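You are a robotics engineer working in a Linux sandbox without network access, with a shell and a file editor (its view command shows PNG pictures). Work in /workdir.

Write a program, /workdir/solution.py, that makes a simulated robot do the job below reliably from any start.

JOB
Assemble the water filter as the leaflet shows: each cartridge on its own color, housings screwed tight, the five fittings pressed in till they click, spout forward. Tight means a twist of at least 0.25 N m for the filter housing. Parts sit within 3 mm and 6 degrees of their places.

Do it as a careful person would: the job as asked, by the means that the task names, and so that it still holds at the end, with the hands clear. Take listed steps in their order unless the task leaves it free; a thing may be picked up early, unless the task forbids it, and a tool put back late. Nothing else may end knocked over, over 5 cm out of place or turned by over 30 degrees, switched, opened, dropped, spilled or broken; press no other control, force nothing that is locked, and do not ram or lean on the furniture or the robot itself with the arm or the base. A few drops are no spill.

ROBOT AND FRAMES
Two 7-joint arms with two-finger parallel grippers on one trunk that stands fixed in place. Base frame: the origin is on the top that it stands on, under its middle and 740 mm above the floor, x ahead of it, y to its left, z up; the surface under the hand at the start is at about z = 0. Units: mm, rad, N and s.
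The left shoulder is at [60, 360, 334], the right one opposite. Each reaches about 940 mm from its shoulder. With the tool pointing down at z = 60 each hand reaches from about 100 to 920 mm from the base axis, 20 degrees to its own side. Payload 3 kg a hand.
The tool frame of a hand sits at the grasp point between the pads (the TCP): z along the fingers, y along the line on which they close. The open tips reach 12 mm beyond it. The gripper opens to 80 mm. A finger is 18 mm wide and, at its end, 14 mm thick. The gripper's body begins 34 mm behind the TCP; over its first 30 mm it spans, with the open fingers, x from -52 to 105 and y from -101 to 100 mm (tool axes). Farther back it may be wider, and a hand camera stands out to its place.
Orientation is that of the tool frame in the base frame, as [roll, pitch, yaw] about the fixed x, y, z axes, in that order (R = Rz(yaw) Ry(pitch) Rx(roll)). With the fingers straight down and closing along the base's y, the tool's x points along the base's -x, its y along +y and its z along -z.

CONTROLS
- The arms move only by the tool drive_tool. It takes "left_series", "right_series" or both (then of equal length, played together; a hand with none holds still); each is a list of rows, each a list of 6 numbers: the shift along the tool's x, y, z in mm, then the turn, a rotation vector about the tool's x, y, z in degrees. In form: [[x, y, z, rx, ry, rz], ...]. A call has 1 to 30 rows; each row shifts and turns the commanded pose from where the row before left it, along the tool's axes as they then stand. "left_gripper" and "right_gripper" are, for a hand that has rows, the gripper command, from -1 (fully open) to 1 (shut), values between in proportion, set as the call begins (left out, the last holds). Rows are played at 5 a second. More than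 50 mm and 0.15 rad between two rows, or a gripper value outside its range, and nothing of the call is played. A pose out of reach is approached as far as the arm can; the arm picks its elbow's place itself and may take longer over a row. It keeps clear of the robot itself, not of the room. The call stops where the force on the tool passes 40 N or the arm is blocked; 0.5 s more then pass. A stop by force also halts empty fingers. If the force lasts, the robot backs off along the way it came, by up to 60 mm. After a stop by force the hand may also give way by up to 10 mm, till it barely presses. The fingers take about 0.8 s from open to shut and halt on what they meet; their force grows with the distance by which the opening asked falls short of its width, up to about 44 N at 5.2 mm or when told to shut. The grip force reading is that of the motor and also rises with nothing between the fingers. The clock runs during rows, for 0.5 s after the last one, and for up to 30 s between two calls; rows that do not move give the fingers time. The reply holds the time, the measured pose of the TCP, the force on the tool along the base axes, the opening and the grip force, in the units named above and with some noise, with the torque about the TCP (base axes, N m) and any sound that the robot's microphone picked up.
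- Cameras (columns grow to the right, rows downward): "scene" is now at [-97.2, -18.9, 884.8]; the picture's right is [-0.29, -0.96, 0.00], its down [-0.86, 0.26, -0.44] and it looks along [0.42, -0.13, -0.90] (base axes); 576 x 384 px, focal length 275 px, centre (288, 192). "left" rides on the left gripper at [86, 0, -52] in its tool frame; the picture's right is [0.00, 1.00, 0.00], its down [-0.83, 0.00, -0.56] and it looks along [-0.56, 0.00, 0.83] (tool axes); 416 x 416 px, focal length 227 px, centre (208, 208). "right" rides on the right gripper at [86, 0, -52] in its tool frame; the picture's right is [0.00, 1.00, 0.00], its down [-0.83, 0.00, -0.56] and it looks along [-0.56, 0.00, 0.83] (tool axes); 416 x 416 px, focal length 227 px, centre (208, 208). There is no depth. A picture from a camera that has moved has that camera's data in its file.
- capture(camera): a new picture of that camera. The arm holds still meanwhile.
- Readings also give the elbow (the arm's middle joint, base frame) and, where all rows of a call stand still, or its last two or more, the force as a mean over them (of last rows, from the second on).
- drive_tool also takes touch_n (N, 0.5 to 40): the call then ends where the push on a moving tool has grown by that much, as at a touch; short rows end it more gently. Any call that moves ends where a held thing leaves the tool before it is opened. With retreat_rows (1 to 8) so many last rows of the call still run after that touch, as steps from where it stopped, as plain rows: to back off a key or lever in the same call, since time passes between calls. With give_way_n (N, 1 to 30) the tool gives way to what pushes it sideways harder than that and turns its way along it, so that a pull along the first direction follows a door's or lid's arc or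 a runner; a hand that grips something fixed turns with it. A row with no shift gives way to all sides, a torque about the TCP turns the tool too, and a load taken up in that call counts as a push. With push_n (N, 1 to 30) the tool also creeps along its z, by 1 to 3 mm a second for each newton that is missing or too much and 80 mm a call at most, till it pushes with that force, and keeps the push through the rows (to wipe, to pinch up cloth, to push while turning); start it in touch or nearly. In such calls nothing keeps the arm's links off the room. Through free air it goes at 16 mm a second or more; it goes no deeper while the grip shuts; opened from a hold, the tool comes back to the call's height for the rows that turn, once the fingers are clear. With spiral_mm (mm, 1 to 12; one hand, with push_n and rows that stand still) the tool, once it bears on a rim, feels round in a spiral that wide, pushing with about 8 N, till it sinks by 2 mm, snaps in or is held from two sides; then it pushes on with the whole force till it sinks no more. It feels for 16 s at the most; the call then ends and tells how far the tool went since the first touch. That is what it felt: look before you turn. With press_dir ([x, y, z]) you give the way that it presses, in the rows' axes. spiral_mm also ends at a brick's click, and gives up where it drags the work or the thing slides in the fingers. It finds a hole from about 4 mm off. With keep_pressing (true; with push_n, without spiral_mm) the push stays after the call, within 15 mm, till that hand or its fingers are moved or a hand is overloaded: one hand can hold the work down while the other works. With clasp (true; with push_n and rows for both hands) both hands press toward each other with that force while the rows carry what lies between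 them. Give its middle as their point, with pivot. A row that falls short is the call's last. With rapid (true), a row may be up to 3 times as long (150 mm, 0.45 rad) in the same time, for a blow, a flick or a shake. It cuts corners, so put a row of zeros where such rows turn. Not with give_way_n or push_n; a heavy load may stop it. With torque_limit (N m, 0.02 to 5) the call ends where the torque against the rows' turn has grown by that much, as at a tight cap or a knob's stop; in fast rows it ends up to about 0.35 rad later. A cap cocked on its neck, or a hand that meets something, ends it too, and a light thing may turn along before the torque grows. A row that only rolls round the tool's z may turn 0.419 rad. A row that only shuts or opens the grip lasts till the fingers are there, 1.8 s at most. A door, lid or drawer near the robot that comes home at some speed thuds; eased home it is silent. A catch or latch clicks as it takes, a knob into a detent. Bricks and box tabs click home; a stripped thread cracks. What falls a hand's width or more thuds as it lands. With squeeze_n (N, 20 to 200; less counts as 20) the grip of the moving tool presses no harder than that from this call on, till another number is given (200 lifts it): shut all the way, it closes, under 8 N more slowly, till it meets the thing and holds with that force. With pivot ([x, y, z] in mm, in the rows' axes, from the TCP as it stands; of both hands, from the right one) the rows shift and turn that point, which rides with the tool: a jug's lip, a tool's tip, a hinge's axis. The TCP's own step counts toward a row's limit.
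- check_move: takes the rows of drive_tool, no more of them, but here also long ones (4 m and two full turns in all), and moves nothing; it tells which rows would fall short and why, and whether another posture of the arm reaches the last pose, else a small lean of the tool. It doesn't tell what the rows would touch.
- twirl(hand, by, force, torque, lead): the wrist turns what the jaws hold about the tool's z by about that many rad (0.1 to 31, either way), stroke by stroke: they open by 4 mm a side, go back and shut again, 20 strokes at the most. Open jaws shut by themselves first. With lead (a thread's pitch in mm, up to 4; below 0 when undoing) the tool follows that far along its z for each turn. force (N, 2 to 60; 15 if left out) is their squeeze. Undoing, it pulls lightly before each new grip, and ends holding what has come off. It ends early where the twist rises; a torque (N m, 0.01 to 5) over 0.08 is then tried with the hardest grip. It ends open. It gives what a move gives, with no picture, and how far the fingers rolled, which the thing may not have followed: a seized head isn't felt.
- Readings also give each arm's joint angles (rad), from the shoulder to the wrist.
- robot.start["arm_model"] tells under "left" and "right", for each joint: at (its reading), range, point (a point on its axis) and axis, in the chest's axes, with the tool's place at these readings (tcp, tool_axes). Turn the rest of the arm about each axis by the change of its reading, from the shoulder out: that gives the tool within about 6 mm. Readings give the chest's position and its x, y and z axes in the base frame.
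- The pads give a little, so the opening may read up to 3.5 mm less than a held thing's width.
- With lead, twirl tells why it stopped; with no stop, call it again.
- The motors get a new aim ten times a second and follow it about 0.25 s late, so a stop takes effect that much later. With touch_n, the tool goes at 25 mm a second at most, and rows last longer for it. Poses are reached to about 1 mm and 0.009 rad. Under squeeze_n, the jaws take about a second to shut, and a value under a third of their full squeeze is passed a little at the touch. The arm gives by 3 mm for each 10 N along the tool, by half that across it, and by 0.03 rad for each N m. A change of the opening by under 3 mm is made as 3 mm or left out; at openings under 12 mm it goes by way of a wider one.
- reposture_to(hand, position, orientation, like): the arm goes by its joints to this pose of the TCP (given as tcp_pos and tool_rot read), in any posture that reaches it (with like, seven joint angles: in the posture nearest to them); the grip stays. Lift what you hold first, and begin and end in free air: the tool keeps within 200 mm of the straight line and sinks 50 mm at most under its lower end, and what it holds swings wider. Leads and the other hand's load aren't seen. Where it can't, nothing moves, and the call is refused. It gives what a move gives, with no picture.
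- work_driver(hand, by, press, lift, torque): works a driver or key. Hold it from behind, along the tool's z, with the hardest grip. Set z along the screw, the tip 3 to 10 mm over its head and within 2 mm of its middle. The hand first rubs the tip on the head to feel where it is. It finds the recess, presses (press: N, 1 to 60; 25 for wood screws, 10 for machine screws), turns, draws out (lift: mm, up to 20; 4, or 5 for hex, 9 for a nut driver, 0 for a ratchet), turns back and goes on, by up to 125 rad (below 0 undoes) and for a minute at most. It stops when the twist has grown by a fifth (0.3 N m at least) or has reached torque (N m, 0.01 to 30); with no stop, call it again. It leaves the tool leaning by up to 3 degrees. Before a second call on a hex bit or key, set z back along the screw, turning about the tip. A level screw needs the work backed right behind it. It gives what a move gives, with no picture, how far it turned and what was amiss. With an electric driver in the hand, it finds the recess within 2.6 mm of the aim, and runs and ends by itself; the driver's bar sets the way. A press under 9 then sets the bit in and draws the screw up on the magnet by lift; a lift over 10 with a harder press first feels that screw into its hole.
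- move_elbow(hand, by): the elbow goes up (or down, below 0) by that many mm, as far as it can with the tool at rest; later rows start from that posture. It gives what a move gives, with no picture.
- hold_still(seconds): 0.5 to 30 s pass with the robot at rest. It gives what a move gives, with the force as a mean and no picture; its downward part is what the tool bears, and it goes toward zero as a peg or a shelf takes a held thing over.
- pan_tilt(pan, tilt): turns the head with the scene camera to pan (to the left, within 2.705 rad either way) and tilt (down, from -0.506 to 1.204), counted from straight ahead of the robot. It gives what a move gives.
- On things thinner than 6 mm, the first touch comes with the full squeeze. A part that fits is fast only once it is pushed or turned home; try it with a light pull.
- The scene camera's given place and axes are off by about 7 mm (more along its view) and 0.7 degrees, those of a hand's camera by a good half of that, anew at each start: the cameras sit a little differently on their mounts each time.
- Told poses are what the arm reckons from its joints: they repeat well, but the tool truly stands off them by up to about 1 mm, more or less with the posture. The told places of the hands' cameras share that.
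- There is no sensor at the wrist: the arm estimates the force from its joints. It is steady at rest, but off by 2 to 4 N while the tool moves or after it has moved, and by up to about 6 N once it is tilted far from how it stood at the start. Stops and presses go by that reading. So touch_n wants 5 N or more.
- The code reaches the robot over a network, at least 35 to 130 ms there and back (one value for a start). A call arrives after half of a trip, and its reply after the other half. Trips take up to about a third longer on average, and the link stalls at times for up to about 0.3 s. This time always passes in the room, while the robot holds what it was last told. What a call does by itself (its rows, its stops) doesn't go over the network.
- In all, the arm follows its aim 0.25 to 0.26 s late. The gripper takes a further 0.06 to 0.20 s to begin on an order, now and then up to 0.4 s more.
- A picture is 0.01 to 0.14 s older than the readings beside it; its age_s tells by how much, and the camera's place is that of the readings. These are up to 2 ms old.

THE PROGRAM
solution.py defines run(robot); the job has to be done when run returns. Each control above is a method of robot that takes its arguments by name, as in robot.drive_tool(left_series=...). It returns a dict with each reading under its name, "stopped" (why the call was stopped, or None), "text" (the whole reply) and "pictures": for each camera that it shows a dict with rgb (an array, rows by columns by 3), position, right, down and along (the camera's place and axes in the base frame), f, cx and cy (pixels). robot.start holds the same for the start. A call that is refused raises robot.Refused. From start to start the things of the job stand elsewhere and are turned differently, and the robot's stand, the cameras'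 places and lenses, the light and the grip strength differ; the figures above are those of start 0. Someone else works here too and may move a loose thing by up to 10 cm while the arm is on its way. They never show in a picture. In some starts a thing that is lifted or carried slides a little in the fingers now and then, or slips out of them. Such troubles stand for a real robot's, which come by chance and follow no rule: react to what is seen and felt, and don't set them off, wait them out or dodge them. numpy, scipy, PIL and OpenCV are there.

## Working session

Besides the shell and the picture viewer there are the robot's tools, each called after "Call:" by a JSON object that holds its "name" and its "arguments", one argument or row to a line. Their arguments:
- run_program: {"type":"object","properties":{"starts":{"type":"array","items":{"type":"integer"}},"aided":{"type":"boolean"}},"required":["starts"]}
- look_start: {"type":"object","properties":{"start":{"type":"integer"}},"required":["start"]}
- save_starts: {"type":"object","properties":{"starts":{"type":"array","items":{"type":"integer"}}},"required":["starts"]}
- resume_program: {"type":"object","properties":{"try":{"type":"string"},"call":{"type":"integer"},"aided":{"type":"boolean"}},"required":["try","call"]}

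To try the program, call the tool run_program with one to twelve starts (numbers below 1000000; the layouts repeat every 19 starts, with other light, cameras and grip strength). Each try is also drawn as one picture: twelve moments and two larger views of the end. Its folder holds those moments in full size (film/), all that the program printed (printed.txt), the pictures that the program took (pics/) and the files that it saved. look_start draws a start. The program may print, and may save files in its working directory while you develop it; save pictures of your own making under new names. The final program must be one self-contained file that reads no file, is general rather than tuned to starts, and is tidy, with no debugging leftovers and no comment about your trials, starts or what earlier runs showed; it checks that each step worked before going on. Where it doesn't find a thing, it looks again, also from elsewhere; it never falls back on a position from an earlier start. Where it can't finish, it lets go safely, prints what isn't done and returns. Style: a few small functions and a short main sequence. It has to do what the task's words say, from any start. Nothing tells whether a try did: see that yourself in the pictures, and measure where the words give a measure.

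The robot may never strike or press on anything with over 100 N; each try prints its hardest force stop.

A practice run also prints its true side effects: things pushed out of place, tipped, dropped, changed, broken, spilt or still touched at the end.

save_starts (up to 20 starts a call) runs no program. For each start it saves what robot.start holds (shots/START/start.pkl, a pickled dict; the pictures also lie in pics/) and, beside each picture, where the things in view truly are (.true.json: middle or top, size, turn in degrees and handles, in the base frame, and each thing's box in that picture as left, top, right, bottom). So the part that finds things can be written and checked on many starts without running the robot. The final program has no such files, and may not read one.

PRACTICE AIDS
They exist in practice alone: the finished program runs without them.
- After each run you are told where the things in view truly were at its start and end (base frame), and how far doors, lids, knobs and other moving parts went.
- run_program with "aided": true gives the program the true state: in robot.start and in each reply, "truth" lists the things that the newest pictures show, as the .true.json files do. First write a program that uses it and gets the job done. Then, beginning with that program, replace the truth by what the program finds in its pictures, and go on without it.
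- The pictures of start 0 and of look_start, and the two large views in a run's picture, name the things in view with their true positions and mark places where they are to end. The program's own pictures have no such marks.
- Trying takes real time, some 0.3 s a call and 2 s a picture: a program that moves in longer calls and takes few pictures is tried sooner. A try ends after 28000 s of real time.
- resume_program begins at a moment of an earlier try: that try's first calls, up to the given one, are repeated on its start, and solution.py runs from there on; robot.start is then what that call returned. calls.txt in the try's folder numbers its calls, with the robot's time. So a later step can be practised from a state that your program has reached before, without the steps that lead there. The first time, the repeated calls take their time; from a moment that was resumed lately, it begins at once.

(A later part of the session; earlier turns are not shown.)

```bash
cd /workdir; cat src/d_vision.py
```

```text
# ---------------------------------------------------------------- seeing

PAINTS = ["none", "blue", "glass", "green", "red", "brass", "black", "gloss", "white", "gray", "wood", "paper", "chrome"]
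WOOD_TINT = np.array([0.21, 0.30])
Outline = namedtuple("Outline", "points normals inside outside weight")


def paint_maps(rgb):
    """The picture with its colour cast and exposure taken out, and how well each pixel suits each paint."""
    level = np.log(rgb + 8)
    tint = level[..., :2] - level[..., 1:]
    cast = np.zeros(2)
    for _ in range(3):
        off = tint - cast - WOOD_TINT * ((tint - cast).sum(-1, keepdims=True) > 0.25)
        table = (norm(off) < 0.15) & (level[..., 1] > 4)
        cast += np.median(off[table], 0) if table.any() else 0
    level -= np.array([cast[0], 0, -cast[1]]) + (np.median(level[table, 1]) if table.any() else 5)
    red, yellow, light = level[..., 0] - level[..., 1], level[..., 1] - level[..., 2], level.max(-1)
    warm, colour, around = red + yellow, np.ptp(level, axis=-1), np.minimum(cv2.blur(light, (75, 75)), 0)
    maps = dict(
        none=np.ones_like(red), chrome=np.full_like(red, 0.7),
        blue=ramp(warm, -0.35, -0.7), glass=ramp(warm, 0.25, 0.0) * ramp(warm, -1.2, -0.8),
        green=ramp(red, -0.1, -0.3) * ramp(yellow, 0.05, 0.25), red=ramp(red, 0.45, 0.7),
        brass=ramp(yellow, 0.45, 0.7) * ramp(red, 0.7, 0.55), black=ramp(light, -0.4, -0.8) * ramp(colour, 0.6, 0.35),
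        white=ramp(light - around, -0.4, 0.2) * ramp(colour, 0.42, 0.28), gray=ramp(colour, 0.32, 0.2) * ramp(light, -1.2, -0.8),
        wood=ramp(warm, 0.25, 0.4) * ramp(red, 0.55, 0.45), paper=ramp(light, -0.3, 0.15) * ramp(colour, 0.45, 0.33))
    maps["gloss"] = np.maximum(maps["black"], 0.5 * ramp(colour, 0.7, 0.5))
    return np.exp(level).astype(np.float32), np.array([maps[paint] for paint in PAINTS], np.float16)


class View:
    """One picture from a hand's camera."""

    def __init__(self, picture, arm):
        self.arm, self.tool, self.opening = arm, arm.pose, arm.read("opening")
        self.told = shift(*picture["position"])
        self.told[:3, :3] = Rotation.from_matrix(np.c_[picture["right"], picture["down"], picture["along"]]).as_matrix()
        self.f, self.centre = picture["f"], np.array([picture["cx"], picture["cy"]]) - 0.5
        self.image, self.maps = paint_maps(cv2.GaussianBlur(np.float32(picture["rgb"]), (0, 0), 0.6))
        self.edges = ramp(norm(cv2.morphologyEx(self.image, cv2.MORPH_GRADIENT, np.ones((3, 3)))) / norm(self.image), 0.06, 0.2)
        self.size = np.array(self.image.shape[1::-1])
        self.mask_hand()

    @property
    def camera(self):
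        return self.told @ small_motion(self.arm.camera_error)

    def project(self, points):
        """The pixels of points that are given in the camera's frame."""
        return points[..., :2] / np.maximum(points[..., 2:], 1) * self.f + self.centre

    def cover(self, pieces, pose, margin, hollow=()):
        """The pixels that pieces cover, with a margin; of pieces with a paint in hollow, only the border."""
        mask, to_camera = np.zeros(self.size[::-1], np.uint8), inv(self.camera) @ pose
        for piece in pieces:
            points = apply(to_camera, corners(piece))
            if points[:, 2].min() > 5:
                border = cv2.convexHull(np.int32(self.project(points)))
                cv2.polylines(mask, [border], True, 1, 2 * margin + 1)
                if piece.paint not in hollow:
                    cv2.fillConvexPoly(mask, border, 1)
        return mask > 0

    def mask_hand(self):
        self.clear = ~self.cover(finger_pieces(self.opening), self.tool, 3 if self.arm.camera_error.any() else 12)
        self.clear[:2] = self.clear[-36:] = self.clear[:, :2] = self.clear[:, -2:] = False

    def index(self, pixels):
        """Row and column of the nearest pixels."""
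        pixels = np.clip(pixels + 0.5, 0, self.size - 1).astype(np.intp)
        return pixels[..., 1], pixels[..., 0]


def paints_hit(pieces, eyes, rays):
    """How far each ray gets, and the paint that it meets."""
    hits = np.array([ray_hit(p, eyes, rays) for p in pieces])
    paints = np.array([PAINTS.index(p.paint or "none") for p in pieces])[hits.argmin(0)]
    return hits.min(0), np.where(np.isinf(hits.min(0)), 0, paints)


def outline(model, poses, view, others=()):
    """Where the picture should show a change of paint if the model stood at each of the poses.

    The points are in the model's frame; the normals are in the picture and lead from inside to outside.
    Things in others (for a single pose only) may hide some of the points.
    """
    to_camera = inv(view.camera) @ poses
    eyes = inv(to_camera)[:, None, :3, 3]
    samples = [np.broadcast_to(model.edges, (len(poses),) + model.edges.shape)]
    for piece in (p for p in model.pieces if p.round):
        eye = apply(inv(piece.frame), eyes[:, 0])
        angles = np.arctan2(eye[:, 1:2], eye[:, :1]) + np.arccos(np.minimum(piece.half[0] / norm(eye[:, None, :2]), 1)) * (1, -1)
        for z in spread(2 * piece.half[2] / model.spacing):
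            flank = apply(piece.frame, np.stack([np.cos(angles), np.sin(angles), np.full_like(angles, z)], -1) * piece.half)
            samples.append(np.stack([flank, np.broadcast_to(piece.frame[:3, 2], flank.shape)], -2))
    points, tangents = np.moveaxis(np.concatenate(samples, 1), -2, 0)
    rays = points - eyes
    across = np.cross(rays, tangents)
    across /= norm(across)[..., None] + 1e-9
    gap = across * 1.3 * norm(rays)[..., None] / view.f
    reach, paints = paints_hit(model.pieces, eyes, np.array([rays, rays - gap, rays + gap]))
    valid = (paints[1] != paints[2]) & (reach[0] > 1 - 1.0 / norm(rays))
    flip = reach[2] < reach[1]
    inside, outside = np.where(flip, paints[2], paints[1]), np.where(flip, paints[1], paints[2])
    across[flip] *= -1
    share = 1 / np.maximum(valid.sum(1, keepdims=True), 12)
    for thing in others:
        T = inv(thing.pose) @ poses[0]
        far, paint = paints_hit(thing.model.pieces, apply(T, eyes), (rays + across * norm(gap)[..., None]) @ T[:3, :3].T)
        valid &= (far > 0.99) & (paint != inside)
    normals = (across @ np.swapaxes(to_camera[:, :3, :3], 1, 2))[..., :2]
    order = np.argsort(~valid, 1, kind="stable")[:, :max(valid.sum(1).max(), 1)]
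    pick = np.arange(len(poses))[:, None], order
    return Outline(*(part[pick] for part in (points, normals / (norm(normals)[..., None] + 1e-9), inside, outside, valid * share)))


def evidence(view, line, inner, outer):
    """From 0 to 1: how well pairs of pixels show the change of paint that an outline expects."""
    a, b = view.image[inner], view.image[outer]
    contrast = ((a - b) ** 2).sum(-1) / ((a + b) ** 2).sum(-1)
    behind = np.where(line.outside > 0, 0.5 + 0.5 * view.maps[(line.outside,) + outer], 1)
    return view.maps[(line.inside,) + inner] * behind * (1 - 0.5 * view.maps[(line.inside,) + outer]) * contrast / (contrast + 0.004)


def match(model, poses, views, offsets=np.zeros((1, 3)), margin=0.0, others=()):
    """For each offset and pose: how well the pictures show the model there, from 0 to 1."""
    total, seen = np.zeros((2, len(offsets), len(poses)))
    for view in views:
        line = outline(model, poses, view, others)
        if margin:
            thin = line.weight.shape[1] // 50 + 1
            line = Outline(*(part[:, ::thin] for part in line[:-1]), line.weight[:, ::thin] * thin)
        camera = view.camera
        points = np.float32(apply(inv(camera) @ poses, line.points) + (offsets @ camera[:3, :3])[:, None, None])
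        pixels, gap = view.project(points), line.normals * np.maximum(1.5, margin * view.f / np.maximum(points[..., 2:], 50))
        inner, outer = view.index(pixels - gap), view.index(pixels + gap)
        weight = line.weight * (view.clear[inner] & view.clear[outer])
        total += (weight * evidence(view, line, inner, outer)).sum(-1)
        seen += weight.sum(-1)
    return 2 * total / (seen + len(views) + 0.2)


def trace(model, pose, view, reach, others):
    """Look across the outline, up to reach mm, for the real edges: model points, normals, pixels and weights."""
    line = Outline(*(part[0, :, None] for part in outline(model, pose[None], view, others)))
    points = apply(inv(view.camera) @ pose, line.points)
    reach = np.clip(reach * view.f / np.median(points[..., 2]), 2, 25)
    steps = np.arange(-int(2 * reach) - 3, int(2 * reach) + 4) / 2
    pixels = view.project(points) + steps[:, None] * line.normals
    inner, outer = view.index(pixels - 1.5 * line.normals), view.index(pixels + 1.5 * line.normals)
    colours = cv2.remap(view.image, np.float32(pixels), None, cv2.INTER_LINEAR, borderMode=cv2.BORDER_REPLICATE)
    slope = norm(np.gradient(colours, axis=1)) ** 2
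    sharpness = np.sqrt(slope) / norm(colours)
    quality = evidence(view, line, inner, outer) * sharpness / (sharpness + 0.06) * np.exp(-0.5 * (steps / reach) ** 2)
    best = quality[:, 3:-3].argmax(1)[:, None] + 3
    rows, window = np.arange(len(best))[:, None], best + np.arange(-3, 4)
    peak = slope[rows, window] ** 2 + 1e-12
    found = (peak[..., None] * pixels[rows, window]).sum(1) / peak.sum(1, keepdims=True)
    weight = (quality * (line.weight > 0) * (view.clear[inner] & view.clear[outer]))[rows, best][:, 0]
    good = weight > 0.06
    return line.points[good, 0], line.normals[good, 0], found[good], np.sqrt(weight[good])


FREE = np.array([30, 30, 30, 0.6, 0.6, 0.6])
FLAT = np.array([30, 30, 0, 0, 0, 0.6])
CAMERA_PLAY = np.array([5, 5, 5, 0.01, 0.01, 0.01])


def fit(model, pose, views, reaches, play=FREE, axes=np.eye(4), others=(), arms=()):
    """The pose that puts the model's outline on the pictures' edges.

    play says how far the model may shift and turn along the given axes. The cameras of the given arms
    are calibrated along with it.
    """
    pivot = shift(*apply(pose, model.middle[None])[0] - axes[:3, 3]) @ axes
    play = np.array(play)
    scale = np.concatenate([play] + [CAMERA_PLAY] * len(arms))
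    x = np.concatenate([np.zeros(6)] + [arm.camera_error / CAMERA_PLAY for arm in arms])

    def take(x):
        for arm, error in zip(arms, (x * scale)[6:].reshape(-1, 6)):
            arm.camera_error = error
        return pivot @ small_motion(x[:6] * play) @ inv(pivot) @ pose

    def misses(x):
        moved = take(x)
        return np.concatenate([((view.project(apply(inv(view.camera) @ moved, points)) - found) * normals).sum(1) * weight
                               for view, (points, normals, found, weight) in zip(views, traces)] + [x / 2])

    for reach in reaches:
        traces = [trace(model, take(x), view, reach, others) for view in views]
        for _ in range(3):
            now = misses(x)
            J = np.array([(misses(x + step) - now) / 1e-4 if s else step[0] * 0 * now for step, s in zip(np.eye(len(x)) * 1e-4, scale)]).T
            w = 1 / (1 + (now / (0.25 + 0.2 * reach)) ** 2)
            x = x - np.linalg.solve(J.T * w @ J + 1e-6 * np.eye(len(x)), J.T * w @ now)
    return take(x)


def showing(views, point):
    """The views that have the point in the picture."""
    pixels = [view.project(apply(inv(view.camera), point[None]))[0] for view in views]
    return [view for view, pixel in zip(views, pixels) if (pixel > 0).all() and (pixel < view.size - (0, 36)).all()]


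def floor_under(spots, things):
    """The height of the table, board or base at each spot (x, y)."""
    above, heights = np.c_[spots, np.full(len(spots), 60.0)], [np.zeros(len(spots))]
    for thing in things:
        if thing.model in (BASE, RIB_BOARD, PEG_BOARD):
            local = apply(inv(thing.pose), above)
            heights += [60 - ray_hit(p, local, -thing.pose[2, :3]) for p in thing.model.hull if not p.round]
    return np.max(heights, 0)


def neighbours(model, pose, things, within=60):
    middle = apply(pose, model.middle[None])[0]
    return [t for t in things if t.model.distance(t.pose, np.r_[middle, model.radius][None], within + 1)[0] < within]


def overlap(model, pose, things):
    """How deep the model would reach into the table or into other things."""
    points = move_balls(pose, np.c_[model.edges[:, 0], np.zeros(len(model.edges))])
    return -min([points[:, 2].min()] + [t.model.distance(t.pose, points, 1).min() for t in things])


def colour_votes(model, points, views, things):
    """How many edges in the model's key paint the pictures show round each point, besides those of known things."""
    total, seen = np.zeros((2, len(points)))
    for view in views:
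        camera, key = view.camera, view.maps[PAINTS.index(model.key)] * view.edges * view.clear
        for thing in things:
            key[view.cover(thing.model.pieces, thing.pose, 3, ["gray"] * (thing.model is not BASE or model.key != "white"))] = 0
        size = int(1.3 * model.radius * view.f / np.clip(norm(points - camera[:3, 3]).min() + 30, 100, 600)) | 1
        key = cv2.blur(key, (size, size)) - (model.radius < 100) * cv2.blur(key, (2 * size + 1,) * 2)
        pixel = view.index(view.project(apply(inv(camera), points)))
        total += np.sqrt(key[pixel].clip(0)) * view.clear[pixel]
        seen += view.clear[pixel]
    return total / (seen + 0.5)


def settle(model, pose, things):
    """The pose raised or lowered until the model just touches what is under it."""
    points = apply(pose, model.points)
    floor = np.min([floor_under(points[:, :2] + aside, things) for aside in ((2, 2), (2, -2), (-2, 2), (-2, -2))], 0)
    return shift(z=(floor - points[:, 2]).max()) @ pose


def at_rest(model, pose, things):
    """The nearest pose in which the model can lie on a level floor."""
    up, middle = pose[2, :3], apply(pose, model.middle[None])
    ups = np.array([(0, np.sin(a), np.cos(a)) for a in model.leans])
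    if model.round:
        ups = ups @ turn("z", np.arctan2(-up[0], up[1]))[:3, :3].T
    level = np.eye(4)
    level[:3, :3] = Rotation.align_vectors([(0, 0, 1)], [pose[:3, :3] @ ups[(ups @ up).argmax()]])[0].as_matrix() @ pose[:3, :3]
    return model.set_down(level, np.r_[middle[0, :2], floor_under(middle[:, :2], things)])


def polish(model, pose, views, things, reach):
    """Fit the model from a rough pose on. Returns how well it matches, and the pose.

    The model is taken to lie level unless it matches better askew, and there is something to lean on.
    """
    views, near = showing(views, apply(pose, model.middle[None])[0]), neighbours(model, pose, things)
    if model.radius > 100:
        pose = fit(model, pose, views, (reach, reach / 2, reach / 4, 2), FLAT, others=near)
        return match(model, pose[None], views, others=near)[0, 0], pose
    free = fit(model, pose, views, (reach, reach / 2, 1.5, 1), FREE, others=near)
    level = fit(model, at_rest(model, free, near), views, (3, 2, 1), FLAT, others=near)
    for _ in range(2):
        free = fit(model, settle(model, free, near), views, (1.5,), FREE * (1, 1, 0, 1, 1, 1), others=near)
    propped = overlap(model, shift(z=6) @ at_rest(model, free, near), near) > -3 or np.ptp(floor_under(apply(free, model.points)[:, :2], near)) > 3
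    return higher(*((match(model, pose[None], views, others=near)[0, 0] - doubt - 0.03 * max(overlap(model, pose, near) - 2, 0), pose)
                    for pose, doubt in ((level, 0), (free, 0.03 if propped else 0.15))))


def higher(*results):
    return max(results, key=lambda result: result[0])


def spots_round(model, centre, extent):
    step = max(model.radius / 11, 2.5)
    return np.mgrid[-extent[0]:extent[0]:step, -extent[1]:extent[1]:step].reshape(2, -1).T + centre[:2], step


def search_near(model, views, things, centre, best=(0, None)):
    """Try all the ways in which the model can lie about a spot. Returns the best match and its pose."""
    reach = 0.7 * model.radius + 8
    spots, step = spots_round(model, centre, (reach, reach))
    spots = spots[norm(spots - centre[:2]) < reach]
    spots = np.c_[spots, floor_under(spots, things) * (model.radius < 100)]
    origin = np.median(spots, 0)
    poses = model.set_down(model.rests, origin)
    scores = match(model, poses, showing(views, origin + (0, 0, 10)), spots - origin, 0.7 * step)
    tried = []
    for i, j in zip(*np.unravel_index(np.argsort(-scores, None)[:400], scores.shape)):
        if len(tried) == 4 or scores[i, j] < max(0.6 * best[0], 0.72 * scores.max(), 0.15):
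            break
        pose = shift(*spots[i] - origin) @ poses[j]
        points = apply(pose, model.points[::4] * ((0, 0, 1) if model.round else 1))
        if all(norm(points - other).max() > 0.35 * model.radius for other in tried) and overlap(model, pose, things) < 14:
            tried.append(points)
            best = higher(best, polish(model, pose, views, things, 2 * step))
    return best


def search_at(model, views, things, places):
    """Try the model upright at each of a few places, in any heading."""
    poses = np.array([place @ turn("z", a) for place in places for a in circle(1 if model.round else 24)])
    pose = poses[match(model, poses, views, margin=2.5)[0].argmax()]
    near = neighbours(model, pose, things)
    pose = fit(model, pose, views, (4, 2, 1), (3, 3, 3, 0, 0, 0.3), others=near)
    return match(model, pose[None], views, others=near)[0, 0], pose


def search(model, views, things, centre, extent, best=(0, None)):
    """Look for a model anywhere in an area, first where most of its key paint shows."""
    spots = spots_round(model, centre, extent)[0]
    height = min(np.ptp(apply(rest, model.points)[:, 2]) for rest in model.rests) / 2 + 7
    points = np.c_[spots, np.full(len(spots), height)]
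    votes = colour_votes(model, points, views, things)
    points, votes = points[votes > 0.02], votes[votes > 0.02]
    for thing in (t for t in things if t.model.radius < 100):
        votes[thing.model.distance(thing.pose, np.c_[points, 0 * votes], 1) < 0] = 0
    for count in range(12):
        if not votes.any() or best[0] > 0.6 - 0.04 * count:
            break
        peak = points[votes.argmax()]
        votes[norm(points - peak) < 0.7 * model.radius + 8] = 0
        best = search_near(model, views, things, peak, best)
    return best
```

```bash
cd /workdir; cat src/f_plan.py src/g_look.py src/h_handle.py
```

```text
# ---------------------------------------------------------------- planning how a part gets to its seat

Grip = namedtuple("Grip", "frame width play cost upright")   # upright: fit for putting the part onto a peg or into a hole
Hold = namedtuple("Hold", "cost arm grip tool rise q")       # q: the posture at rise mm above the tool's pose
Stop = namedtuple("Stop", "pose cost fixture")               # fixture: the thing that takes the part, if it is not set down
TIP_ROOM, LAST_RESORT = 2.0, 2.0


def tip_reach(tilt):
    """How far the finger tips reach below the TCP when the hand leans about its closing line."""
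    return 12 * abs(np.cos(tilt)) + 9 * abs(np.sin(tilt))


def side_grips(width, height, tilts, cost=0.0, upright=True, lying=np.inf, top=np.inf, frame=np.eye(4), play=10):
    """Grips across a part at a height, with the hand leaning from the part's axis by the tilts, to either side.

    lying is the height of the axis when the part lies, top the part's length: with them the grips are
    moved so that the tips clear the table when the part lies or stands on its head.
    """
    grips = []
    for tilt in sorted({sign * t * DEG for t in tilts for sign in (1, -1)}):
        aside = max(tip_reach(np.pi / 2 - tilt) + TIP_ROOM - lying, 0) * (abs(tilt) > 35 * DEG)
        z = min(height, top - tip_reach(tilt) - TIP_ROOM) if abs(tilt) > 115 * DEG else height
        grips.append(Grip(frame @ shift(np.sign(tilt) * aside, 0, z) @ turn("y", tilt) @ DOWN, width, play,
                          cost + 0.5 * min(abs(tilt), 1.5), upright and abs(tilt) < 80 * DEG))
    return grips


def end_grips(model, lying, rolls=(0,)):
    """Grips from end to end of a lying fitting."""
    return [Grip(shift(z=model.middle[2]) @ turn("z", roll) @ shift(max(tip_reach(tilt) + TIP_ROOM + 1 - lying, 0)) @ turn("z", tilt)
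                 @ turn("x", flip) @ turn("y", -np.pi / 2), model.high[2], 10, LAST_RESORT, False)
            for roll in rolls for flip in (np.pi / 2, -np.pi / 2) for tilt in np.radians((-40, -20, 0, 20, 40))]


def pinches(part, floor):
    """Grips from any side on a small part as it lies, good enough to get it out of a tight spot."""
    body = apply(part.pose, np.vstack([move_balls(p.frame, ball_grid([0], [0], p.half[2] * spread(5), 0))[:, :3] for p in part.model.hull]))
    grips = []
    for yaw in circle(24):
        across = shift(*np.median(body, 0)[:2]) @ turn("z", yaw)
        points = apply(inv(across) @ part.pose, part.model.points)
        low, high = points[:, 1].min(), points[:, 1].max()
        for tilt, raised in itertools.product(np.radians((-30, 0, 30)), (0, 4, 9)):
            tool = across @ shift(0, (low + high) / 2, floor + tip_reach(tilt) + TIP_ROOM + raised) @ turn("y", tilt) @ DOWN
            grips.append(Grip(inv(part.pose) @ tool, high - low, 6, 2 * LAST_RESORT + raised / 2 + (high - low) / 10, False))
    return grips


def fitting_grips(model, lying, head, neck):
    """The grips of a round fitting; head and neck are each a width and a height."""
    return (side_grips(*head, ANY_TILT, lying=lying, top=model.high[2])
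            + side_grips(*neck, (60, 75, 90, 110, 130), LAST_RESORT, False, lying) + end_grips(model, lying))


class Kind:
    """How a kind of part is handled.

    stops are the leans at which it may be set down, each with its risk; above is how high over its seat
    the hand takes it before it is screwed on or let go.
    """

    def __init__(self, model, grips, stops, above=0.0, reversible=False):
        self.model, self.above, self.balls = model, above, body_balls(model)
        self.stops = [(turn("x", angle * DEG), risk) for angle, risk in stops.items()]
        self.grips = grips + [grip._replace(play=5, cost=grip.cost + LAST_RESORT) for grip in grips]
        self.symmetries = turn("z", circle(24 if model.round else 1))
        if reversible:
            self.symmetries = np.vstack([self.symmetries, shift(z=model.high[2]) @ turn("x", np.pi) @ self.symmetries])


ANY_TILT = (0, 10, 20, 32, 45, 60, 75, 90, 110, 135, 149)
RING_KIND = Kind(RING, [grip for tilt in (0, 20, 35) for side in (1, -1) for grip in
                        side_grips(5, tip_reach(tilt * DEG) + 1.5, [tilt], tilt / 30, frame=shift(y=26.9 * side), play=7)], {0: 0}, 14)
HOUSING_KIND = Kind(HOUSING, side_grips(35, 103, [0]) + side_grips(35, 105, (25, 45, 55), 1.0, False) + side_grips(35, 101, (75, 90), 1.0, False)
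                    + side_grips(56, 79, (45, 55), 0, False) + side_grips(56, 70, (70, 90), 0, False, 11)
                    + side_grips(56, 25, (110,), 0, False, 11) + side_grips(56, 9, [130], 0, False), {0: 0, 90: 1}, 6)
CARTRIDGE_KINDS = {paint: Kind(model, side_grips(37.3, 63, (0, 15, 30)) + side_grips(37.3, 63, (45, 60, 75, 90), upright=False),
                               {0: 0, 90: 1}, reversible=True) for paint, model in CARTRIDGES.items()}
GAUGE_KIND = Kind(GAUGE, fitting_grips(GAUGE, 19, (37.7, 30), (37.7, 20)), {55: 0, 90: 1, 103: 2})
KNOB_KIND = Kind(KNOB, fitting_grips(KNOB, 14.6, (29.2, 26), (29.2, 15)), {90: 0, 104: 1})
STOPPER_KIND = Kind(STOPPER, fitting_grips(STOPPER, 9, (21.7, 28), (18, 14)), {82: 0, 104: 1})
ELBOW_KIND = Kind(ELBOW, [grip for a in (np.pi / 2, -np.pi / 2)
                          for grip in side_grips(34.2, 30.5, ANY_TILT, lying=9, top=39.8, frame=shift(8.1) @ turn("z", a))]
                  + [grip for a in (0, np.pi) for grip in side_grips(18, 30.5, (45, 60, 90), LAST_RESORT, lying=9, frame=turn("z", a))]
                  + [grip for a in circle(12) for grip in side_grips(18, 11, (65, 90, 115), LAST_RESORT, False, 9, frame=turn("z", a))]
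                  + end_grips(ELBOW, 9, circle(12)), {90: 0, 270: 0, 104: 1, 256: 1})
SPOUT_KIND = Kind(SPOUT, [grip for a in (0, np.pi) for grip in side_grips(8.6, 94, (0, 15, 30), frame=turn("z", a))]
                  + [grip for a in circle(4) for grip in side_grips(19.4, 28, (60, 75, 90, 110), 1.0, lying=9.7, frame=turn("z", a))],
                  {90: 3, 270: 3})


class Part(Thing):
    def __init__(self, name, kind, place):
        super().__init__(name, kind.model)
        self.kind, self.place = kind, place     # place: its seat in the frame of the filter base
        self.done = False
        self.failures = []                      # tool poses at which handling it has gone wrong


def find_hold(arm, part, grip, pose):
    """The best way for an arm to come straight down to a grip on the part at this pose, or None."""
    cell, hand = arm.cell, hand_balls(grip.width + grip.play)
    tools = pose @ part.kind.symmetries @ grip.frame
    tools = tools[(lean(tools) > 95 * DEG) & (move_balls(tools, hand) @ (0, 0, 1, -1) > 0.5).all(-1)]
    if not len(tools) or norm(pose[:3, 3] - arm.kin.shoulder[:3, 3]) > 950:
        return None
    balls = move_balls(shift(z=np.array([0, 6, 20, 45])[:, None]) @ tools, hand)
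    room = cell.distance(balls, [part]).min(-1)
    free = (room.min(0) > 0.3) & (part.model.distance(pose, balls).min((0, 2)) > 0.3)
    options = []
    for tool, gap in zip(tools[free], room[1:, free].min(0)):
        q = arm.kin.postures(tool, 0.09)
        cost = strain(q) + 3 * ramp(gap, 8, 0) + 2.5 * sum(norm(difference(tool, f) / (20, 20, 20, 0.4, 0.4, 0.4)) < 1 for f in part.failures)
        options += [(cost[i], tool, q[i]) for i in np.argsort(cost)[:24:3]]
    options = sorted(options, key=lambda option: option[0])[:60]
    if not options:
        return None
    room = arm.room(np.array([q for _, _, q in options]), hand[:1], skip=[part])[0]
    options = [(cost + 2 * ramp(gap, 35, 10), tool, q) for (cost, tool, q), gap in zip(options, room) if gap > 10]
    load = np.vstack([hand, move_balls(inv(grip.frame), part.kind.balls)])
    for cost, tool, q in sorted(options, key=lambda option: option[0])[:6]:
        rises = np.arange(40, 170, 15)
        balls = move_balls(shift(z=rises) @ tool, load)
        clear = np.minimum(cell.distance(balls, [part]).min(-1), part.model.distance(pose, balls[:, :len(hand)]).min(-1)) > 15
        rises = np.r_[20, rises[:clear.argmax() + 1]]
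        way = arm.kin.follow(q, shift(z=rises) @ tool)
        if clear.any() and len(way) == len(rises) and arm.room(way, hand[:1], skip=[part])[0].min() > 10:
            return Hold(cost + strain(way[-1]) / 2, arm, grip, tool, rises[-1], way[-1])
    return None


def free_spots(cell, part, count=14):
    """Level spots with room for the part and for a hand, as (x, y, z) with a cost each."""
    spots = np.mgrid[110:720:10, -590:600:10].reshape(2, -1).T + (0, cell.base.pose[1, 3])
    floor = floor_under(spots, cell.things).reshape(61, -1)
    steps = cv2.morphologyEx(floor, cv2.MORPH_GRADIENT, np.ones((3, 3))) > 1
    low, tall = ((cell.distance(np.c_[spots, np.full((len(spots), 2), (z, 0))], [part]) < gap).reshape(floor.shape) for z, gap in ((16, 4.5), (80, 9)))
    low[-1] = low[:, 0] = low[:, -1] = True
    level, room, hand_room = (10 * cv2.distanceTransform(np.uint8(~mask), cv2.DIST_L2, 5).ravel() for mask in (steps, low, tall))
    cost = 2 * ramp(room - part.model.radius, 70, 15) + 3 * ramp(hand_room, 190, 80) + norm(spots - cell.base.pose[:2, 3]) / 400
    cost += sum(2 * ramp(norm(spots - arm.kin.shoulder[:2, 3]), 330, 200) for arm in cell.arms)
    cost[(level < 0.8 * part.model.radius + 8) | (room < part.model.radius + 15)] = np.inf
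    found = []
    while len(found) < count and np.isfinite(cost.min()):
        best = cost.argmin()
        found.append((np.r_[spots[best], floor.flat[best]], cost[best]))
        cost[norm(spots - spots[best]) < 70] = np.inf
    return found


def stopovers(cell, part, turns):
    """Where the part can be left to be gripped anew: on free spots in these turns, and a fitting also in the peg board."""
    stops = [Stop(pose, cost + risk, None) for spot, cost in free_spots(cell, part) for rest, risk in turns for pose in
             part.model.set_down(turn("z", circle(1 if part.model.round and rest[2, 2] > 0.99 else 8)) @ rest, spot)]
    for hole in cell.peg_holes() if part.model in FITTINGS else []:
        if cell.distance(move_balls(hole, ball_grid([0], [0], [25], 5)), [part, cell.peg_board]) > 15:
            stops += [Stop(hole @ turn("z", a), 1.5, cell.peg_board) for a in circle(1 if part.model.round else 12)]
    return stops


def first_move(cell, part, stops, grips, exits=None):
    """The first move on the cheapest way from stops[0] to stops[1]: the holds at its two ends, and the stop that it leads to.

    The graph's nodes are the stops and the ways of holding the part; each hold is an edge between the two.
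    With exits, the way may end at any of the further stops, at those costs.
    """
    poses, n, holds = np.array([stop.pose for stop in stops]), len(stops), {}
    holders = [(arm, grip) for arm in cell.arms for grip in grips]
    risks, fixtures = np.array([stop.cost for stop in stops]), np.array([stop.fixture is not None for stop in stops])
    floors = floor_under(poses[:, :2, 3], cell.things) * ~fixtures

    def true_cost(a, b):
        i, j = min(a, b), max(a, b)
        if j < n:
            return exits[j - 2]
        if (i, j) not in holds:
            holds[i, j] = find_hold(holders[j - n][0], part, holders[j - n][1], poses[i])
        return 2 + holds[i, j].cost + (holds[i, j].grip.cost + risks[i]) / 2 if holds[i, j] else 0

    cost = np.zeros((n + len(holders),) * 2)
    for j, (arm, grip) in enumerate(holders, n):
        if grip.cost < LAST_RESORT or true_cost(0, j):
            up = np.einsum("pi,sij->psj", poses[:, 2], part.kind.symmetries @ grip.frame)
            hand = hand_balls(grip.width + grip.play)
            lowest = (up[..., :3] @ hand[:, :3].T + up[..., 3:] - hand[:, 3]).min(-1)
            away = norm(poses[:, :2, 3] - arm.kin.shoulder[:2, 3])
            possible = ((lowest > floors[:, None]) & (up[..., 2] < -0.1)).any(1) & (away < 850) & (grip.upright | ~fixtures)
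            cost[:n, j] = possible * (3 + (grip.cost + risks) / 2 + ramp(np.abs(away - 520), 120, 300))
            cost[0, j], cost[1, j] = true_cost(0, j), exits is None and cost[1, j] and true_cost(1, j)
    if exits is not None:
        cost[1, 2:n] = exits
    path = cheapest_path(cost, true_cost, 800)
    if not path:
        raise Setback("no way of gripping it was found")
    return holds[0, path[1]], holds[path[2], path[1]], stops[path[2]]


def plan(cell, part):
    """The next move that takes the part toward its seat."""
    ends = [Stop(part.pose, 0, None), Stop(shift(z=part.kind.above) @ cell.seat(part), 0, cell.base)]
    return first_move(cell, part, ends + stopovers(cell, part, part.kind.stops), part.kind.grips)


def plan_aside(cell, part, space):
    """A move that takes the part out of a space (given as balls) to a free place."""
    stops = stopovers(cell, part, part.kind.stops if part.model is SPOUT else [(shift(*-part.pose[:3, 3]) @ part.pose, 0)])
    gaps = np.array([part.model.distance(stop.pose, space).min() for stop in stops])
    floor = apply(part.pose, part.model.points)[:, 2].min()
    grips = part.kind.grips + (pinches(part, floor) if part.model.radius < 30 else [])
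    return first_move(cell, part, [Stop(part.pose, 0, None)] * 2 + stops, grips, (gaps > 12) * (0.1 + 4 * ramp(gaps, 40, 12)))


def space_of(hold):
    """Balls round the arm and the hand as they come down to a hold."""
    links, hand = hold.arm.kin.balls(hold.q, hand_balls(hold.grip.width + hold.grip.play))
    return np.vstack([np.vstack([links, hand]) - (0, 0, drop, 0) for drop in np.linspace(0, hold.rise, 4)])


def next_move(cell, part):
    """The part to move next for this one's sake, and the move: its own plan if there is one, else a move that makes room."""
    try:
        return part, plan(cell, part)
    except Setback:
        pass
    for other in sorted(neighbours(part.model, part.pose, cell.things, 130), key=lambda thing: -thing.model.radius):
        if isinstance(other, Part) and other is not part and not other.done:
            with contextlib.suppress(Setback):
                with cell.supposing({other: None}):
                    start, end, _ = plan(cell, part)
                return other, plan_aside(cell, other, np.vstack([space_of(start), space_of(end)]))
    return part, plan_aside(cell, part, np.r_[part.middle(), 40][None])
# ---------------------------------------------------------------- finding things

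FOUND = 0.2         # the least match at which a thing counts as seen


def camera_pose(point, yaw, slant, distance):
    """The tool pose from which the hand's camera looks at a point, at a slant from the vertical."""
    return shift(*point) @ turn("z", yaw) @ turn("y", np.pi - slant) @ turn("z", np.pi / 2) @ shift(z=-distance) @ inv(CAMERA_MOUNT)


def take_picture(cell, choices):
    """Take a picture from the best of some (cost, arm, tool pose) that is free and in reach."""
    options = []
    for cost, arm, tool in sorted(choices, key=lambda choice: choice[0])[:150]:
        q = arm.kin.postures(tool, 0.15)
        costs = cost + strain(q) + effort(q, arm.q) / 2 + (effort(arm.other.q, PARKED) > 0.4)
        options += [(costs[i], arm, q[i]) for i in np.argsort(costs)[:12:4]]
    free = (option for option in sorted(options, key=lambda option: option[0]) if min(option[1].room(option[2], option[1].outline())) > 22)
    for _, arm, q in itertools.islice(free, 0, 16, 4):
        with contextlib.suppress(Setback):
            arm.travel(q)
            return arm.capture()
    raise Setback("there is no free place to look from")


def look(cell, thing, distance, slants, arms=None):
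    """Pictures of a thing from different sides, one for each slant (in degrees)."""
    point, views = thing.middle(), []
    for wanted in slants:
        choices = []
        for yaw, off, further in itertools.product(circle(12), (0, -15, -30), (0, 60)):
            tool = camera_pose(point, yaw, (wanted + off) * DEG, distance + further)
            if cell.distance(move_balls(tool, PALM_BALLS[::3])).min() > 22:
                ray = (tool @ CAMERA_MOUNT)[:3, 3] - point
                sight = cell.distance(np.c_[point + np.linspace(0.07, 1, 24)[:, None] * ray, np.zeros(24)], [thing]).min()
                alike = sum(ramp(-ray @ view.camera[:3, 2] / norm(ray), 0.5, 1) for view in views)
                choices += [(5 * ramp(sight, 10, -2) + 6 * alike - off / 12 + further / 60, arm, tool) for arm in arms or cell.arms]
        views.append(take_picture(cell, choices))
    return views


def survey(cell):
    """Pictures of the whole table from high up."""
    views = []
    for arm in sorted(cell.arms, key=lambda arm: -effort(arm.q, PARKED)):
        for y in np.sign(arm.kin.shoulder[1, 3]) * np.array([80, 300, 520]):
            choices = [(abs(yaw) + up / 50, arm, camera_pose((415, y, 0), yaw, 13 * DEG, 480 + up)) for yaw in (0, -0.5, 0.5) for up in (0, 50)]
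            views.append(take_picture(cell, choices))
    return views


def best_place(cell, thing, views, extent=None):
    """How well and where the pictures show a thing: near its last place or, with extent, anywhere that far round it."""
    model, others = thing.model, [other for other in cell.things if other is not thing]
    centre = thing.middle() if thing.pose is not None else np.array([390, 0 if cell.base.pose is None else cell.base.pose[1, 3]])
    best = (0, None)
    if isinstance(thing, Part):
        places = [cell.seat(thing)] + (cell.peg_holes() if model in FITTINGS else [])
        places = [place for place in places if (extent or norm(place[:2, 3] - centre[:2]) < model.radius)
                  and overlap(model, place, [other for other in others if isinstance(other, Part)]) < 3]
        if places:
            score, pose = search_at(model, views, others, places)
            best = (score + 0.2 * (model is SPOUT and score > FOUND), pose)
    if extent:
        return search(model, views, others, centre, extent, best)
    return search_near(model, views, others, centre, higher(best, polish(model, thing.pose, views, others, 4)))


def locate(cell, thing):
    """Find a thing anew and closely: where it was, else round about, else anywhere on the table."""
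    radius = thing.model.radius
    for extent in (None, (170, 170), (400, 1200)):
        if extent and (thing.pose is not None or extent[0] > 200):
            views = look(cell, thing, 330 + radius, (20, 20)) if extent[0] < 200 else survey(cell)
            score, pose = best_place(cell, thing, views, extent)
            if score < FOUND:
                continue
            thing.pose = pose
        if thing.pose is not None:
            views = look(cell, thing, 125 + 1.2 * radius, (50, 50, 35)[:3 if radius < 30 else 2])
            score, pose = best_place(cell, thing, views)
            if score > FOUND:
                thing.pose, thing.views = squared(thing.model, pose), views
                return
    raise Setback("it was not found")


def squared(model, pose):
    """The same pose of a round model, turned about its axis so that its y is level."""
    return pose @ turn("z", np.arctan2(pose[2, 1], pose[2, 0])) if model.round and np.sin(lean(pose)) > 0.05 else pose


def take_stock(cell, parts):
    """Find everything on the table, and calibrate the hands' cameras on the filter base."""
    unseen = Thing("unseen things", Model([box((150, 760), (-700, 700), (0, 140)), box((480, 760), (-450, 450), (0, 262))]))
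    furniture = [cell.base, cell.peg_board, Thing("rib board", RIB_BOARD), Thing("leaflet", LEAFLET)]
    cell.all += [unseen] + furniture + parts
    with cell.supposing({unseen: shift()}):
        views = survey(cell)
    for thing in furniture + sorted(parts, key=lambda part: -part.model.radius * (part.model is not SPOUT)):
        score, pose = best_place(cell, thing, views, (330, 640))
        thing.pose = pose if score > FOUND else None
        if thing in furniture and thing.pose is None:
            raise Setback(f"the {thing.name} was not found")
        if thing is cell.base:
            with cell.supposing({unseen: shift()}):
                close = [view for arm in cell.arms for view in look(cell, thing, 260, (40, 40, 40), [arm])]
            thing.pose = fit(BASE, pose, views + close, (10, 6, 3, 2, 1, 1), FLAT, arms=cell.arms)
            for view in views:
                view.mask_hand()
# ---------------------------------------------------------------- handling the parts

def raised(pose, height):
    return shift(z=height) @ pose


def downward(arm):
    return (-arm.pose[2, :3]).tolist()


def lower(arm, goal, gentle=8.0):
    """Go straight down to a pose, the last stretch slowly, and stop at a touch. Returns the height still to go."""
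    if arm.slide(raised(goal, gentle), touch_n=12):
        arm.slide(goal, 1.5, touch_n=7)
    return arm.pose[2, 3] - goal[2, 3]


def refit(cell, thing, views, play, axes=np.eye(4), reaches=(5, 3, 1.5, 1)):
    """Fit a thing from its known pose on. Returns how well the last view shows it there, and the pose."""
    others = [other for other in neighbours(thing.model, thing.pose, cell.things) if other is not thing]
    pose = fit(thing.model, thing.pose, views, reaches, play, axes, others)
    return match(thing.model, pose[None], views[-1:], others=others)[0, 0], pose


def pick(cell, part, hold):
    """Grip a part and lift it."""
    arm, grip = hold.arm, hold.grip
    arm.grip(min(grip.width + grip.play, 80))
    arm.travel(hold.q)
    view = arm.capture()
    score, pose = refit(cell, part, [view], (30, 30, 0, 0, 0, 0))
    if score < FOUND / 2 or norm(pose[:3, 3] - part.pose[:3, 3]) > 8:
        raise Setback("it is no longer where it was seen")
    tool = pose @ inv(part.pose) @ hold.tool
    arm.slide(raised(tool, hold.rise - 10))
    if lower(arm, tool) > 3:
        raise Setback("the hand met something on its way down")
    arm.grip(0)
    if abs(arm.read("opening") - grip.width + 1) > 5 and grip.cost < 2 * LAST_RESORT or arm.read("opening") < 1.5:
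        raise Setback("the fingers did not close on it")
    arm.load = move_balls(inv(grip.frame), part.kind.balls)
    part.pose, part.views = None, []
    arm.slide(raised(tool, hold.rise))


def carry(cell, part, hold, stop):
    """Take the held part to above a stop. Returns the tool pose that puts it there."""
    arm = hold.arm
    arm.travel(hold.q)
    view = arm.capture()
    part.pose = arm.pose @ inv(hold.grip.frame)
    score, pose = refit(cell, part, [view], (3, 0, 3, 0, 0.05, 0), arm.pose)
    part.pose = pose
    goal = hold.tool @ inv(hold.grip.frame)
    if stop.fixture:
        score, seen = refit(cell, stop.fixture, [view], (30, 30, 0, 0, 0, 0.1))
        goal = seen @ inv(stop.fixture.pose) @ goal
    return goal @ inv(pose) @ arm.pose
```

```bash
cd /workdir; cat e4.py x_debug.py build.py
```

```text
def parts_list():
    P=[Part('seal ring',RING_KIND,shift(*at,BASE_TOP)) for at in NECKS.values()]
    P+=[Part(n+' cartridge',CARTRIDGE_KINDS[p],shift(*NECKS[p],BASE_TOP)) for n,p in(('sediment','white'),('carbon','black'),('mineral','green'))]
    P+=[Part('filter housing',HOUSING_KIND,shift(*at,44.5)) for at in NECKS.values()]
    for n,k,p,a in(('inlet elbow',ELBOW_KIND,'blue',90),('pressure gauge',GAUGE_KIND,'brass',0),('flush stopper',STOPPER_KIND,'red',0),('tap knob',KNOB_KIND,'black',0),('filter spout',SPOUT_KIND,'white',0)):
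        P.append(Part(n,k,shift(*PORTS[p],PORT_TOP-STEM)@turn('z',a*DEG)))
    return P
def run(robot):
    cell=Cell(robot); P=parts_list(); take_stock(cell,P); print([a.camera_error*(1,1,1,57,57,57) for a in cell.arms]); VERBOSE[0]=1
    G=RING_KIND.grips
    for p in [P[0],P[1],P[2],P[10],P[12],P[11],P[9],P[13]]:
      if p.model is RING: RING_KIND.grips=[g for g in G if g.play>5 and abs(np.arccos(-g.frame[2,2])/DEG-(0,0,20)[P.index(p)])<1]
      for i in range(3):
        arm=None
        try:
            locate(cell,p); o,(a,b,stop)=next_move(cell,p); arm=a.arm
            pick(cell,o,a); tool=carry(cell,o,b,stop); held=inv(arm.pose)@o.pose
            arm.slide(raised(tool,b.rise-10))
            if o.model is RING:
                lower(arm,raised(tool,-4)); snap(arm.capture(),[],'down'); print(true_of(o,arm.pose@held))
            elif stop.fixture:
                lower(arm,raised(tool,14),3); snap(arm.capture(),[],'rim'); print(true_of(o,arm.pose@held))
                arm.rows(np.zeros((5,6)),push_n=25 if stop.fixture is cell.base else 9,spiral_mm=5,press_dir=downward(arm))
                print('togo',arm.pose[:3,3]-tool[:3,3]); snap(arm.capture(),[],'pushed'); print(true_of(o,arm.pose@held))
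            else: print('togo',lower(arm,raised(tool,-2)))
            o.pose=tool@held; arm.grip(a.grip.width+a.grip.play); arm.load=arm.load[:0]
            arm.slide(raised(arm.pose,b.rise)); snap(arm.capture(),[],'after'); print(true_of(o))
            if stop.fixture is cell.base:
                o.done=True; o.pose=cell.seat(o); break
        except Setback:
            if arm: arm.load=arm.load[:0]; arm.grip(arm.read('opening')+12); arm.slide(raised(arm.pose,40))


# ================================================================ development harness
import sys, time, pickle, traceback
np.set_printoptions(precision=1, suppress=True, linewidth=200)
class Spy:
    def __init__(s, robot): s.r=robot; s.start=robot.start; s.Refused=robot.Refused; s.n=0; s.truth=robot.start.get('truth') or []; s.t=0; s.last=robot.start
    def __getattr__(s, name):
        def f(**k):
            s.n+=1
            try: r=getattr(s.r,name)(**k)
            except s.Refused as e: print('  #%d %s REFUSED %s'%(s.n,name,str(e)[:150])); raise
            if r.get('truth'): s.truth=r['truth']
            if name=='capture': s.pic=r['pictures'][k['camera']]; return r
            s.t=r.get('time',s.t); s.last=r
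            extra=[l for l in r['text'].split('\n') if l and not l.startswith(('left','right','time','chest','head','stops so'))]
            h=k.get('hand') or ('left' if 'left_series' in k else 'right')
            if name!='check_move' and (extra or VERBOSE[0] and name!='reposture_to'): print('  #%d t%.0f %s'%(s.n,s.t,name[:5]),h[0],np.array(r[h+'_tcp_pos']),'F',np.array(r[h+'_ft_force']).round(),'op',r[h+'_opening'],' '.join(extra)[:260])
            return r
        return f
VERBOSE=[0]; SPY=[]; PICS=[]
def true_of(thing, pose=None):
    pose=thing.pose if pose is None else pose
    c=[t for t in SPY[0].truth if t['name']==thing.name or thing.name in t['name']]
    if not c or pose is None: return 'no truth'
    m=apply(pose,thing.model.middle[None])[0]; t=min(c,key=lambda t:norm(m-t['centre']))
    return 'at %s lean %.0f err %s true tilt %s'%(m.round(),lean(pose)/DEG,m-t['centre'],t['tilt'])
_View=View.__init__
def _init(s,picture,arm): _View(s,picture,arm); s.rgb=picture['rgb']; s.n=SPY[0].n; s.pic=picture
View.__init__=_init
def snap(view,items,tag):
    k=2; im=cv2.resize(view.rgb[...,::-1],None,fx=k,fy=k,interpolation=cv2.INTER_CUBIC)
    for m,T in items:
        if T is None: continue
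        l=outline(m,T[None],view); uv=view.project(apply(inv(view.camera)@T,l.points[0]))[l.weight[0]>0]
        for p in (uv+.5)*k-.5: cv2.circle(im,tuple(int(x) for x in np.clip(p,-9999,9999)*8),8,(255,0,255),-1,cv2.LINE_AA,3)
    im=np.ascontiguousarray(im[::-1,::-1]); cv2.putText(im,f'{view.n} {tag}',(5,25),0,.9,(0,255,255),2); cv2.imwrite(f'v{view.n:04d}.jpg',im,[1,85])
def dump(name,cell,thing,views,**k):
    pickle.dump(dict(name=thing.name,pose=thing.pose,things=[(t.name,t.pose,getattr(t,'done',0),t is thing) for t in cell.all],truth=SPY[0].truth,
        views=[(v.pic,v.arm.side,v.tool,v.opening) for v in views],ce=[a.camera_error for a in cell.arms],**k),open(f'{name}{SPY[0].n:04d}.pkl','wb'))
_best=best_place
def best_place(cell,thing,views,extent=None):
    t=time.process_time(); s,P=_best(cell,thing,views,extent)
    print(' #%d see %s %s %.2f'%(SPY[0].n,thing.name,extent or '',s),true_of(thing,P) if P is not None and len(views)!=6 else '' if P is None else P[:3,3].round(),'cpu %.0f'%(time.process_time()-t))
    if len(views)<6:
        dump('b',cell,thing,views,extent=extent,result=P)
        for v in views: snap(v,[(thing.model,P)],thing.name)
    return s,P
_refit=refit; ITEMS={}
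def refit(cell,thing,views,*a,**k):
    s,P=_refit(cell,thing,views,*a,**k); d=difference(thing.pose,P)
    print(' #%d refit %s %.2f moved %s %.1fdeg;'%(SPY[0].n,thing.name,s,P[:3,3]-thing.pose[:3,3],norm(d[3:])/DEG),true_of(thing,P))
    ITEMS.setdefault(views[-1].n,[]).append((thing.model,P)); snap(views[-1],ITEMS[views[-1].n],thing.name); dump('r'+thing.name[-4:],cell,thing,views,result=P)
    return s,P
_next=next_move
def next_move(cell,part):
    t=time.process_time(); o,(a,b,stop)=_next(cell,part); G=a.grip.frame
    print(' #%d t%.0f PLAN %s%s: %s tilt %.0f w%.0f/%.0f cost %.1f,%.1f,%.1f rise %.0f,%.0f -> %s %s lean %.0f cpu %.0f'%(SPY[0].n,SPY[0].t,o.name,'' if o is part else ' (for %s)'%part.name,a.arm.side,np.arccos(-G[2,2])/DEG*np.sign(G[2,0]+1e-6),
        a.grip.width,a.grip.play,a.grip.cost,a.cost,b.cost,a.rise,b.rise,stop.fixture and stop.fixture.name,stop.pose[:3,3].round(),lean(stop.pose)/DEG,time.process_time()-t))
    return o,(a,b,stop)
_sb=Setback.__init__
def _sbi(s,*a):
    Exception.__init__(s,*a)
    if 'no way of gripping' not in a[0]: print('  #%d SETBACK'%SPY[0].n,a[0][:120])
Setback.__init__=_sbi
_run=run
def run(robot):
    real=sys.stdout; sys.stdout=open('out.txt','w',buffering=1); SPY.append(Spy(robot)); t=time.time()
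    try: _run(SPY[0])
    except Exception: traceback.print_exc(file=sys.stdout); print('CRASH',file=real)
    print('END t%.0f real %.0f cpu %.0f'%(SPY[0].t,time.time()-t,time.process_time())); sys.stdout=real
    L=open('out.txt').read().split('\n'); print(L[-2],'setbacks',sum('SETBACK' in l for l in L),[l for l in L if l.startswith('Not done')])
import sys,glob
parts=sorted(glob.glob('src/[a-i]_*.py'))
src=''.join(open(p).read() for p in parts)
open('lib.py','w').write(src)
if len(sys.argv)>1: open('solution.py','w').write(src+''.join(open(p).read() for p in sys.argv[1:] if p!='-'))
```

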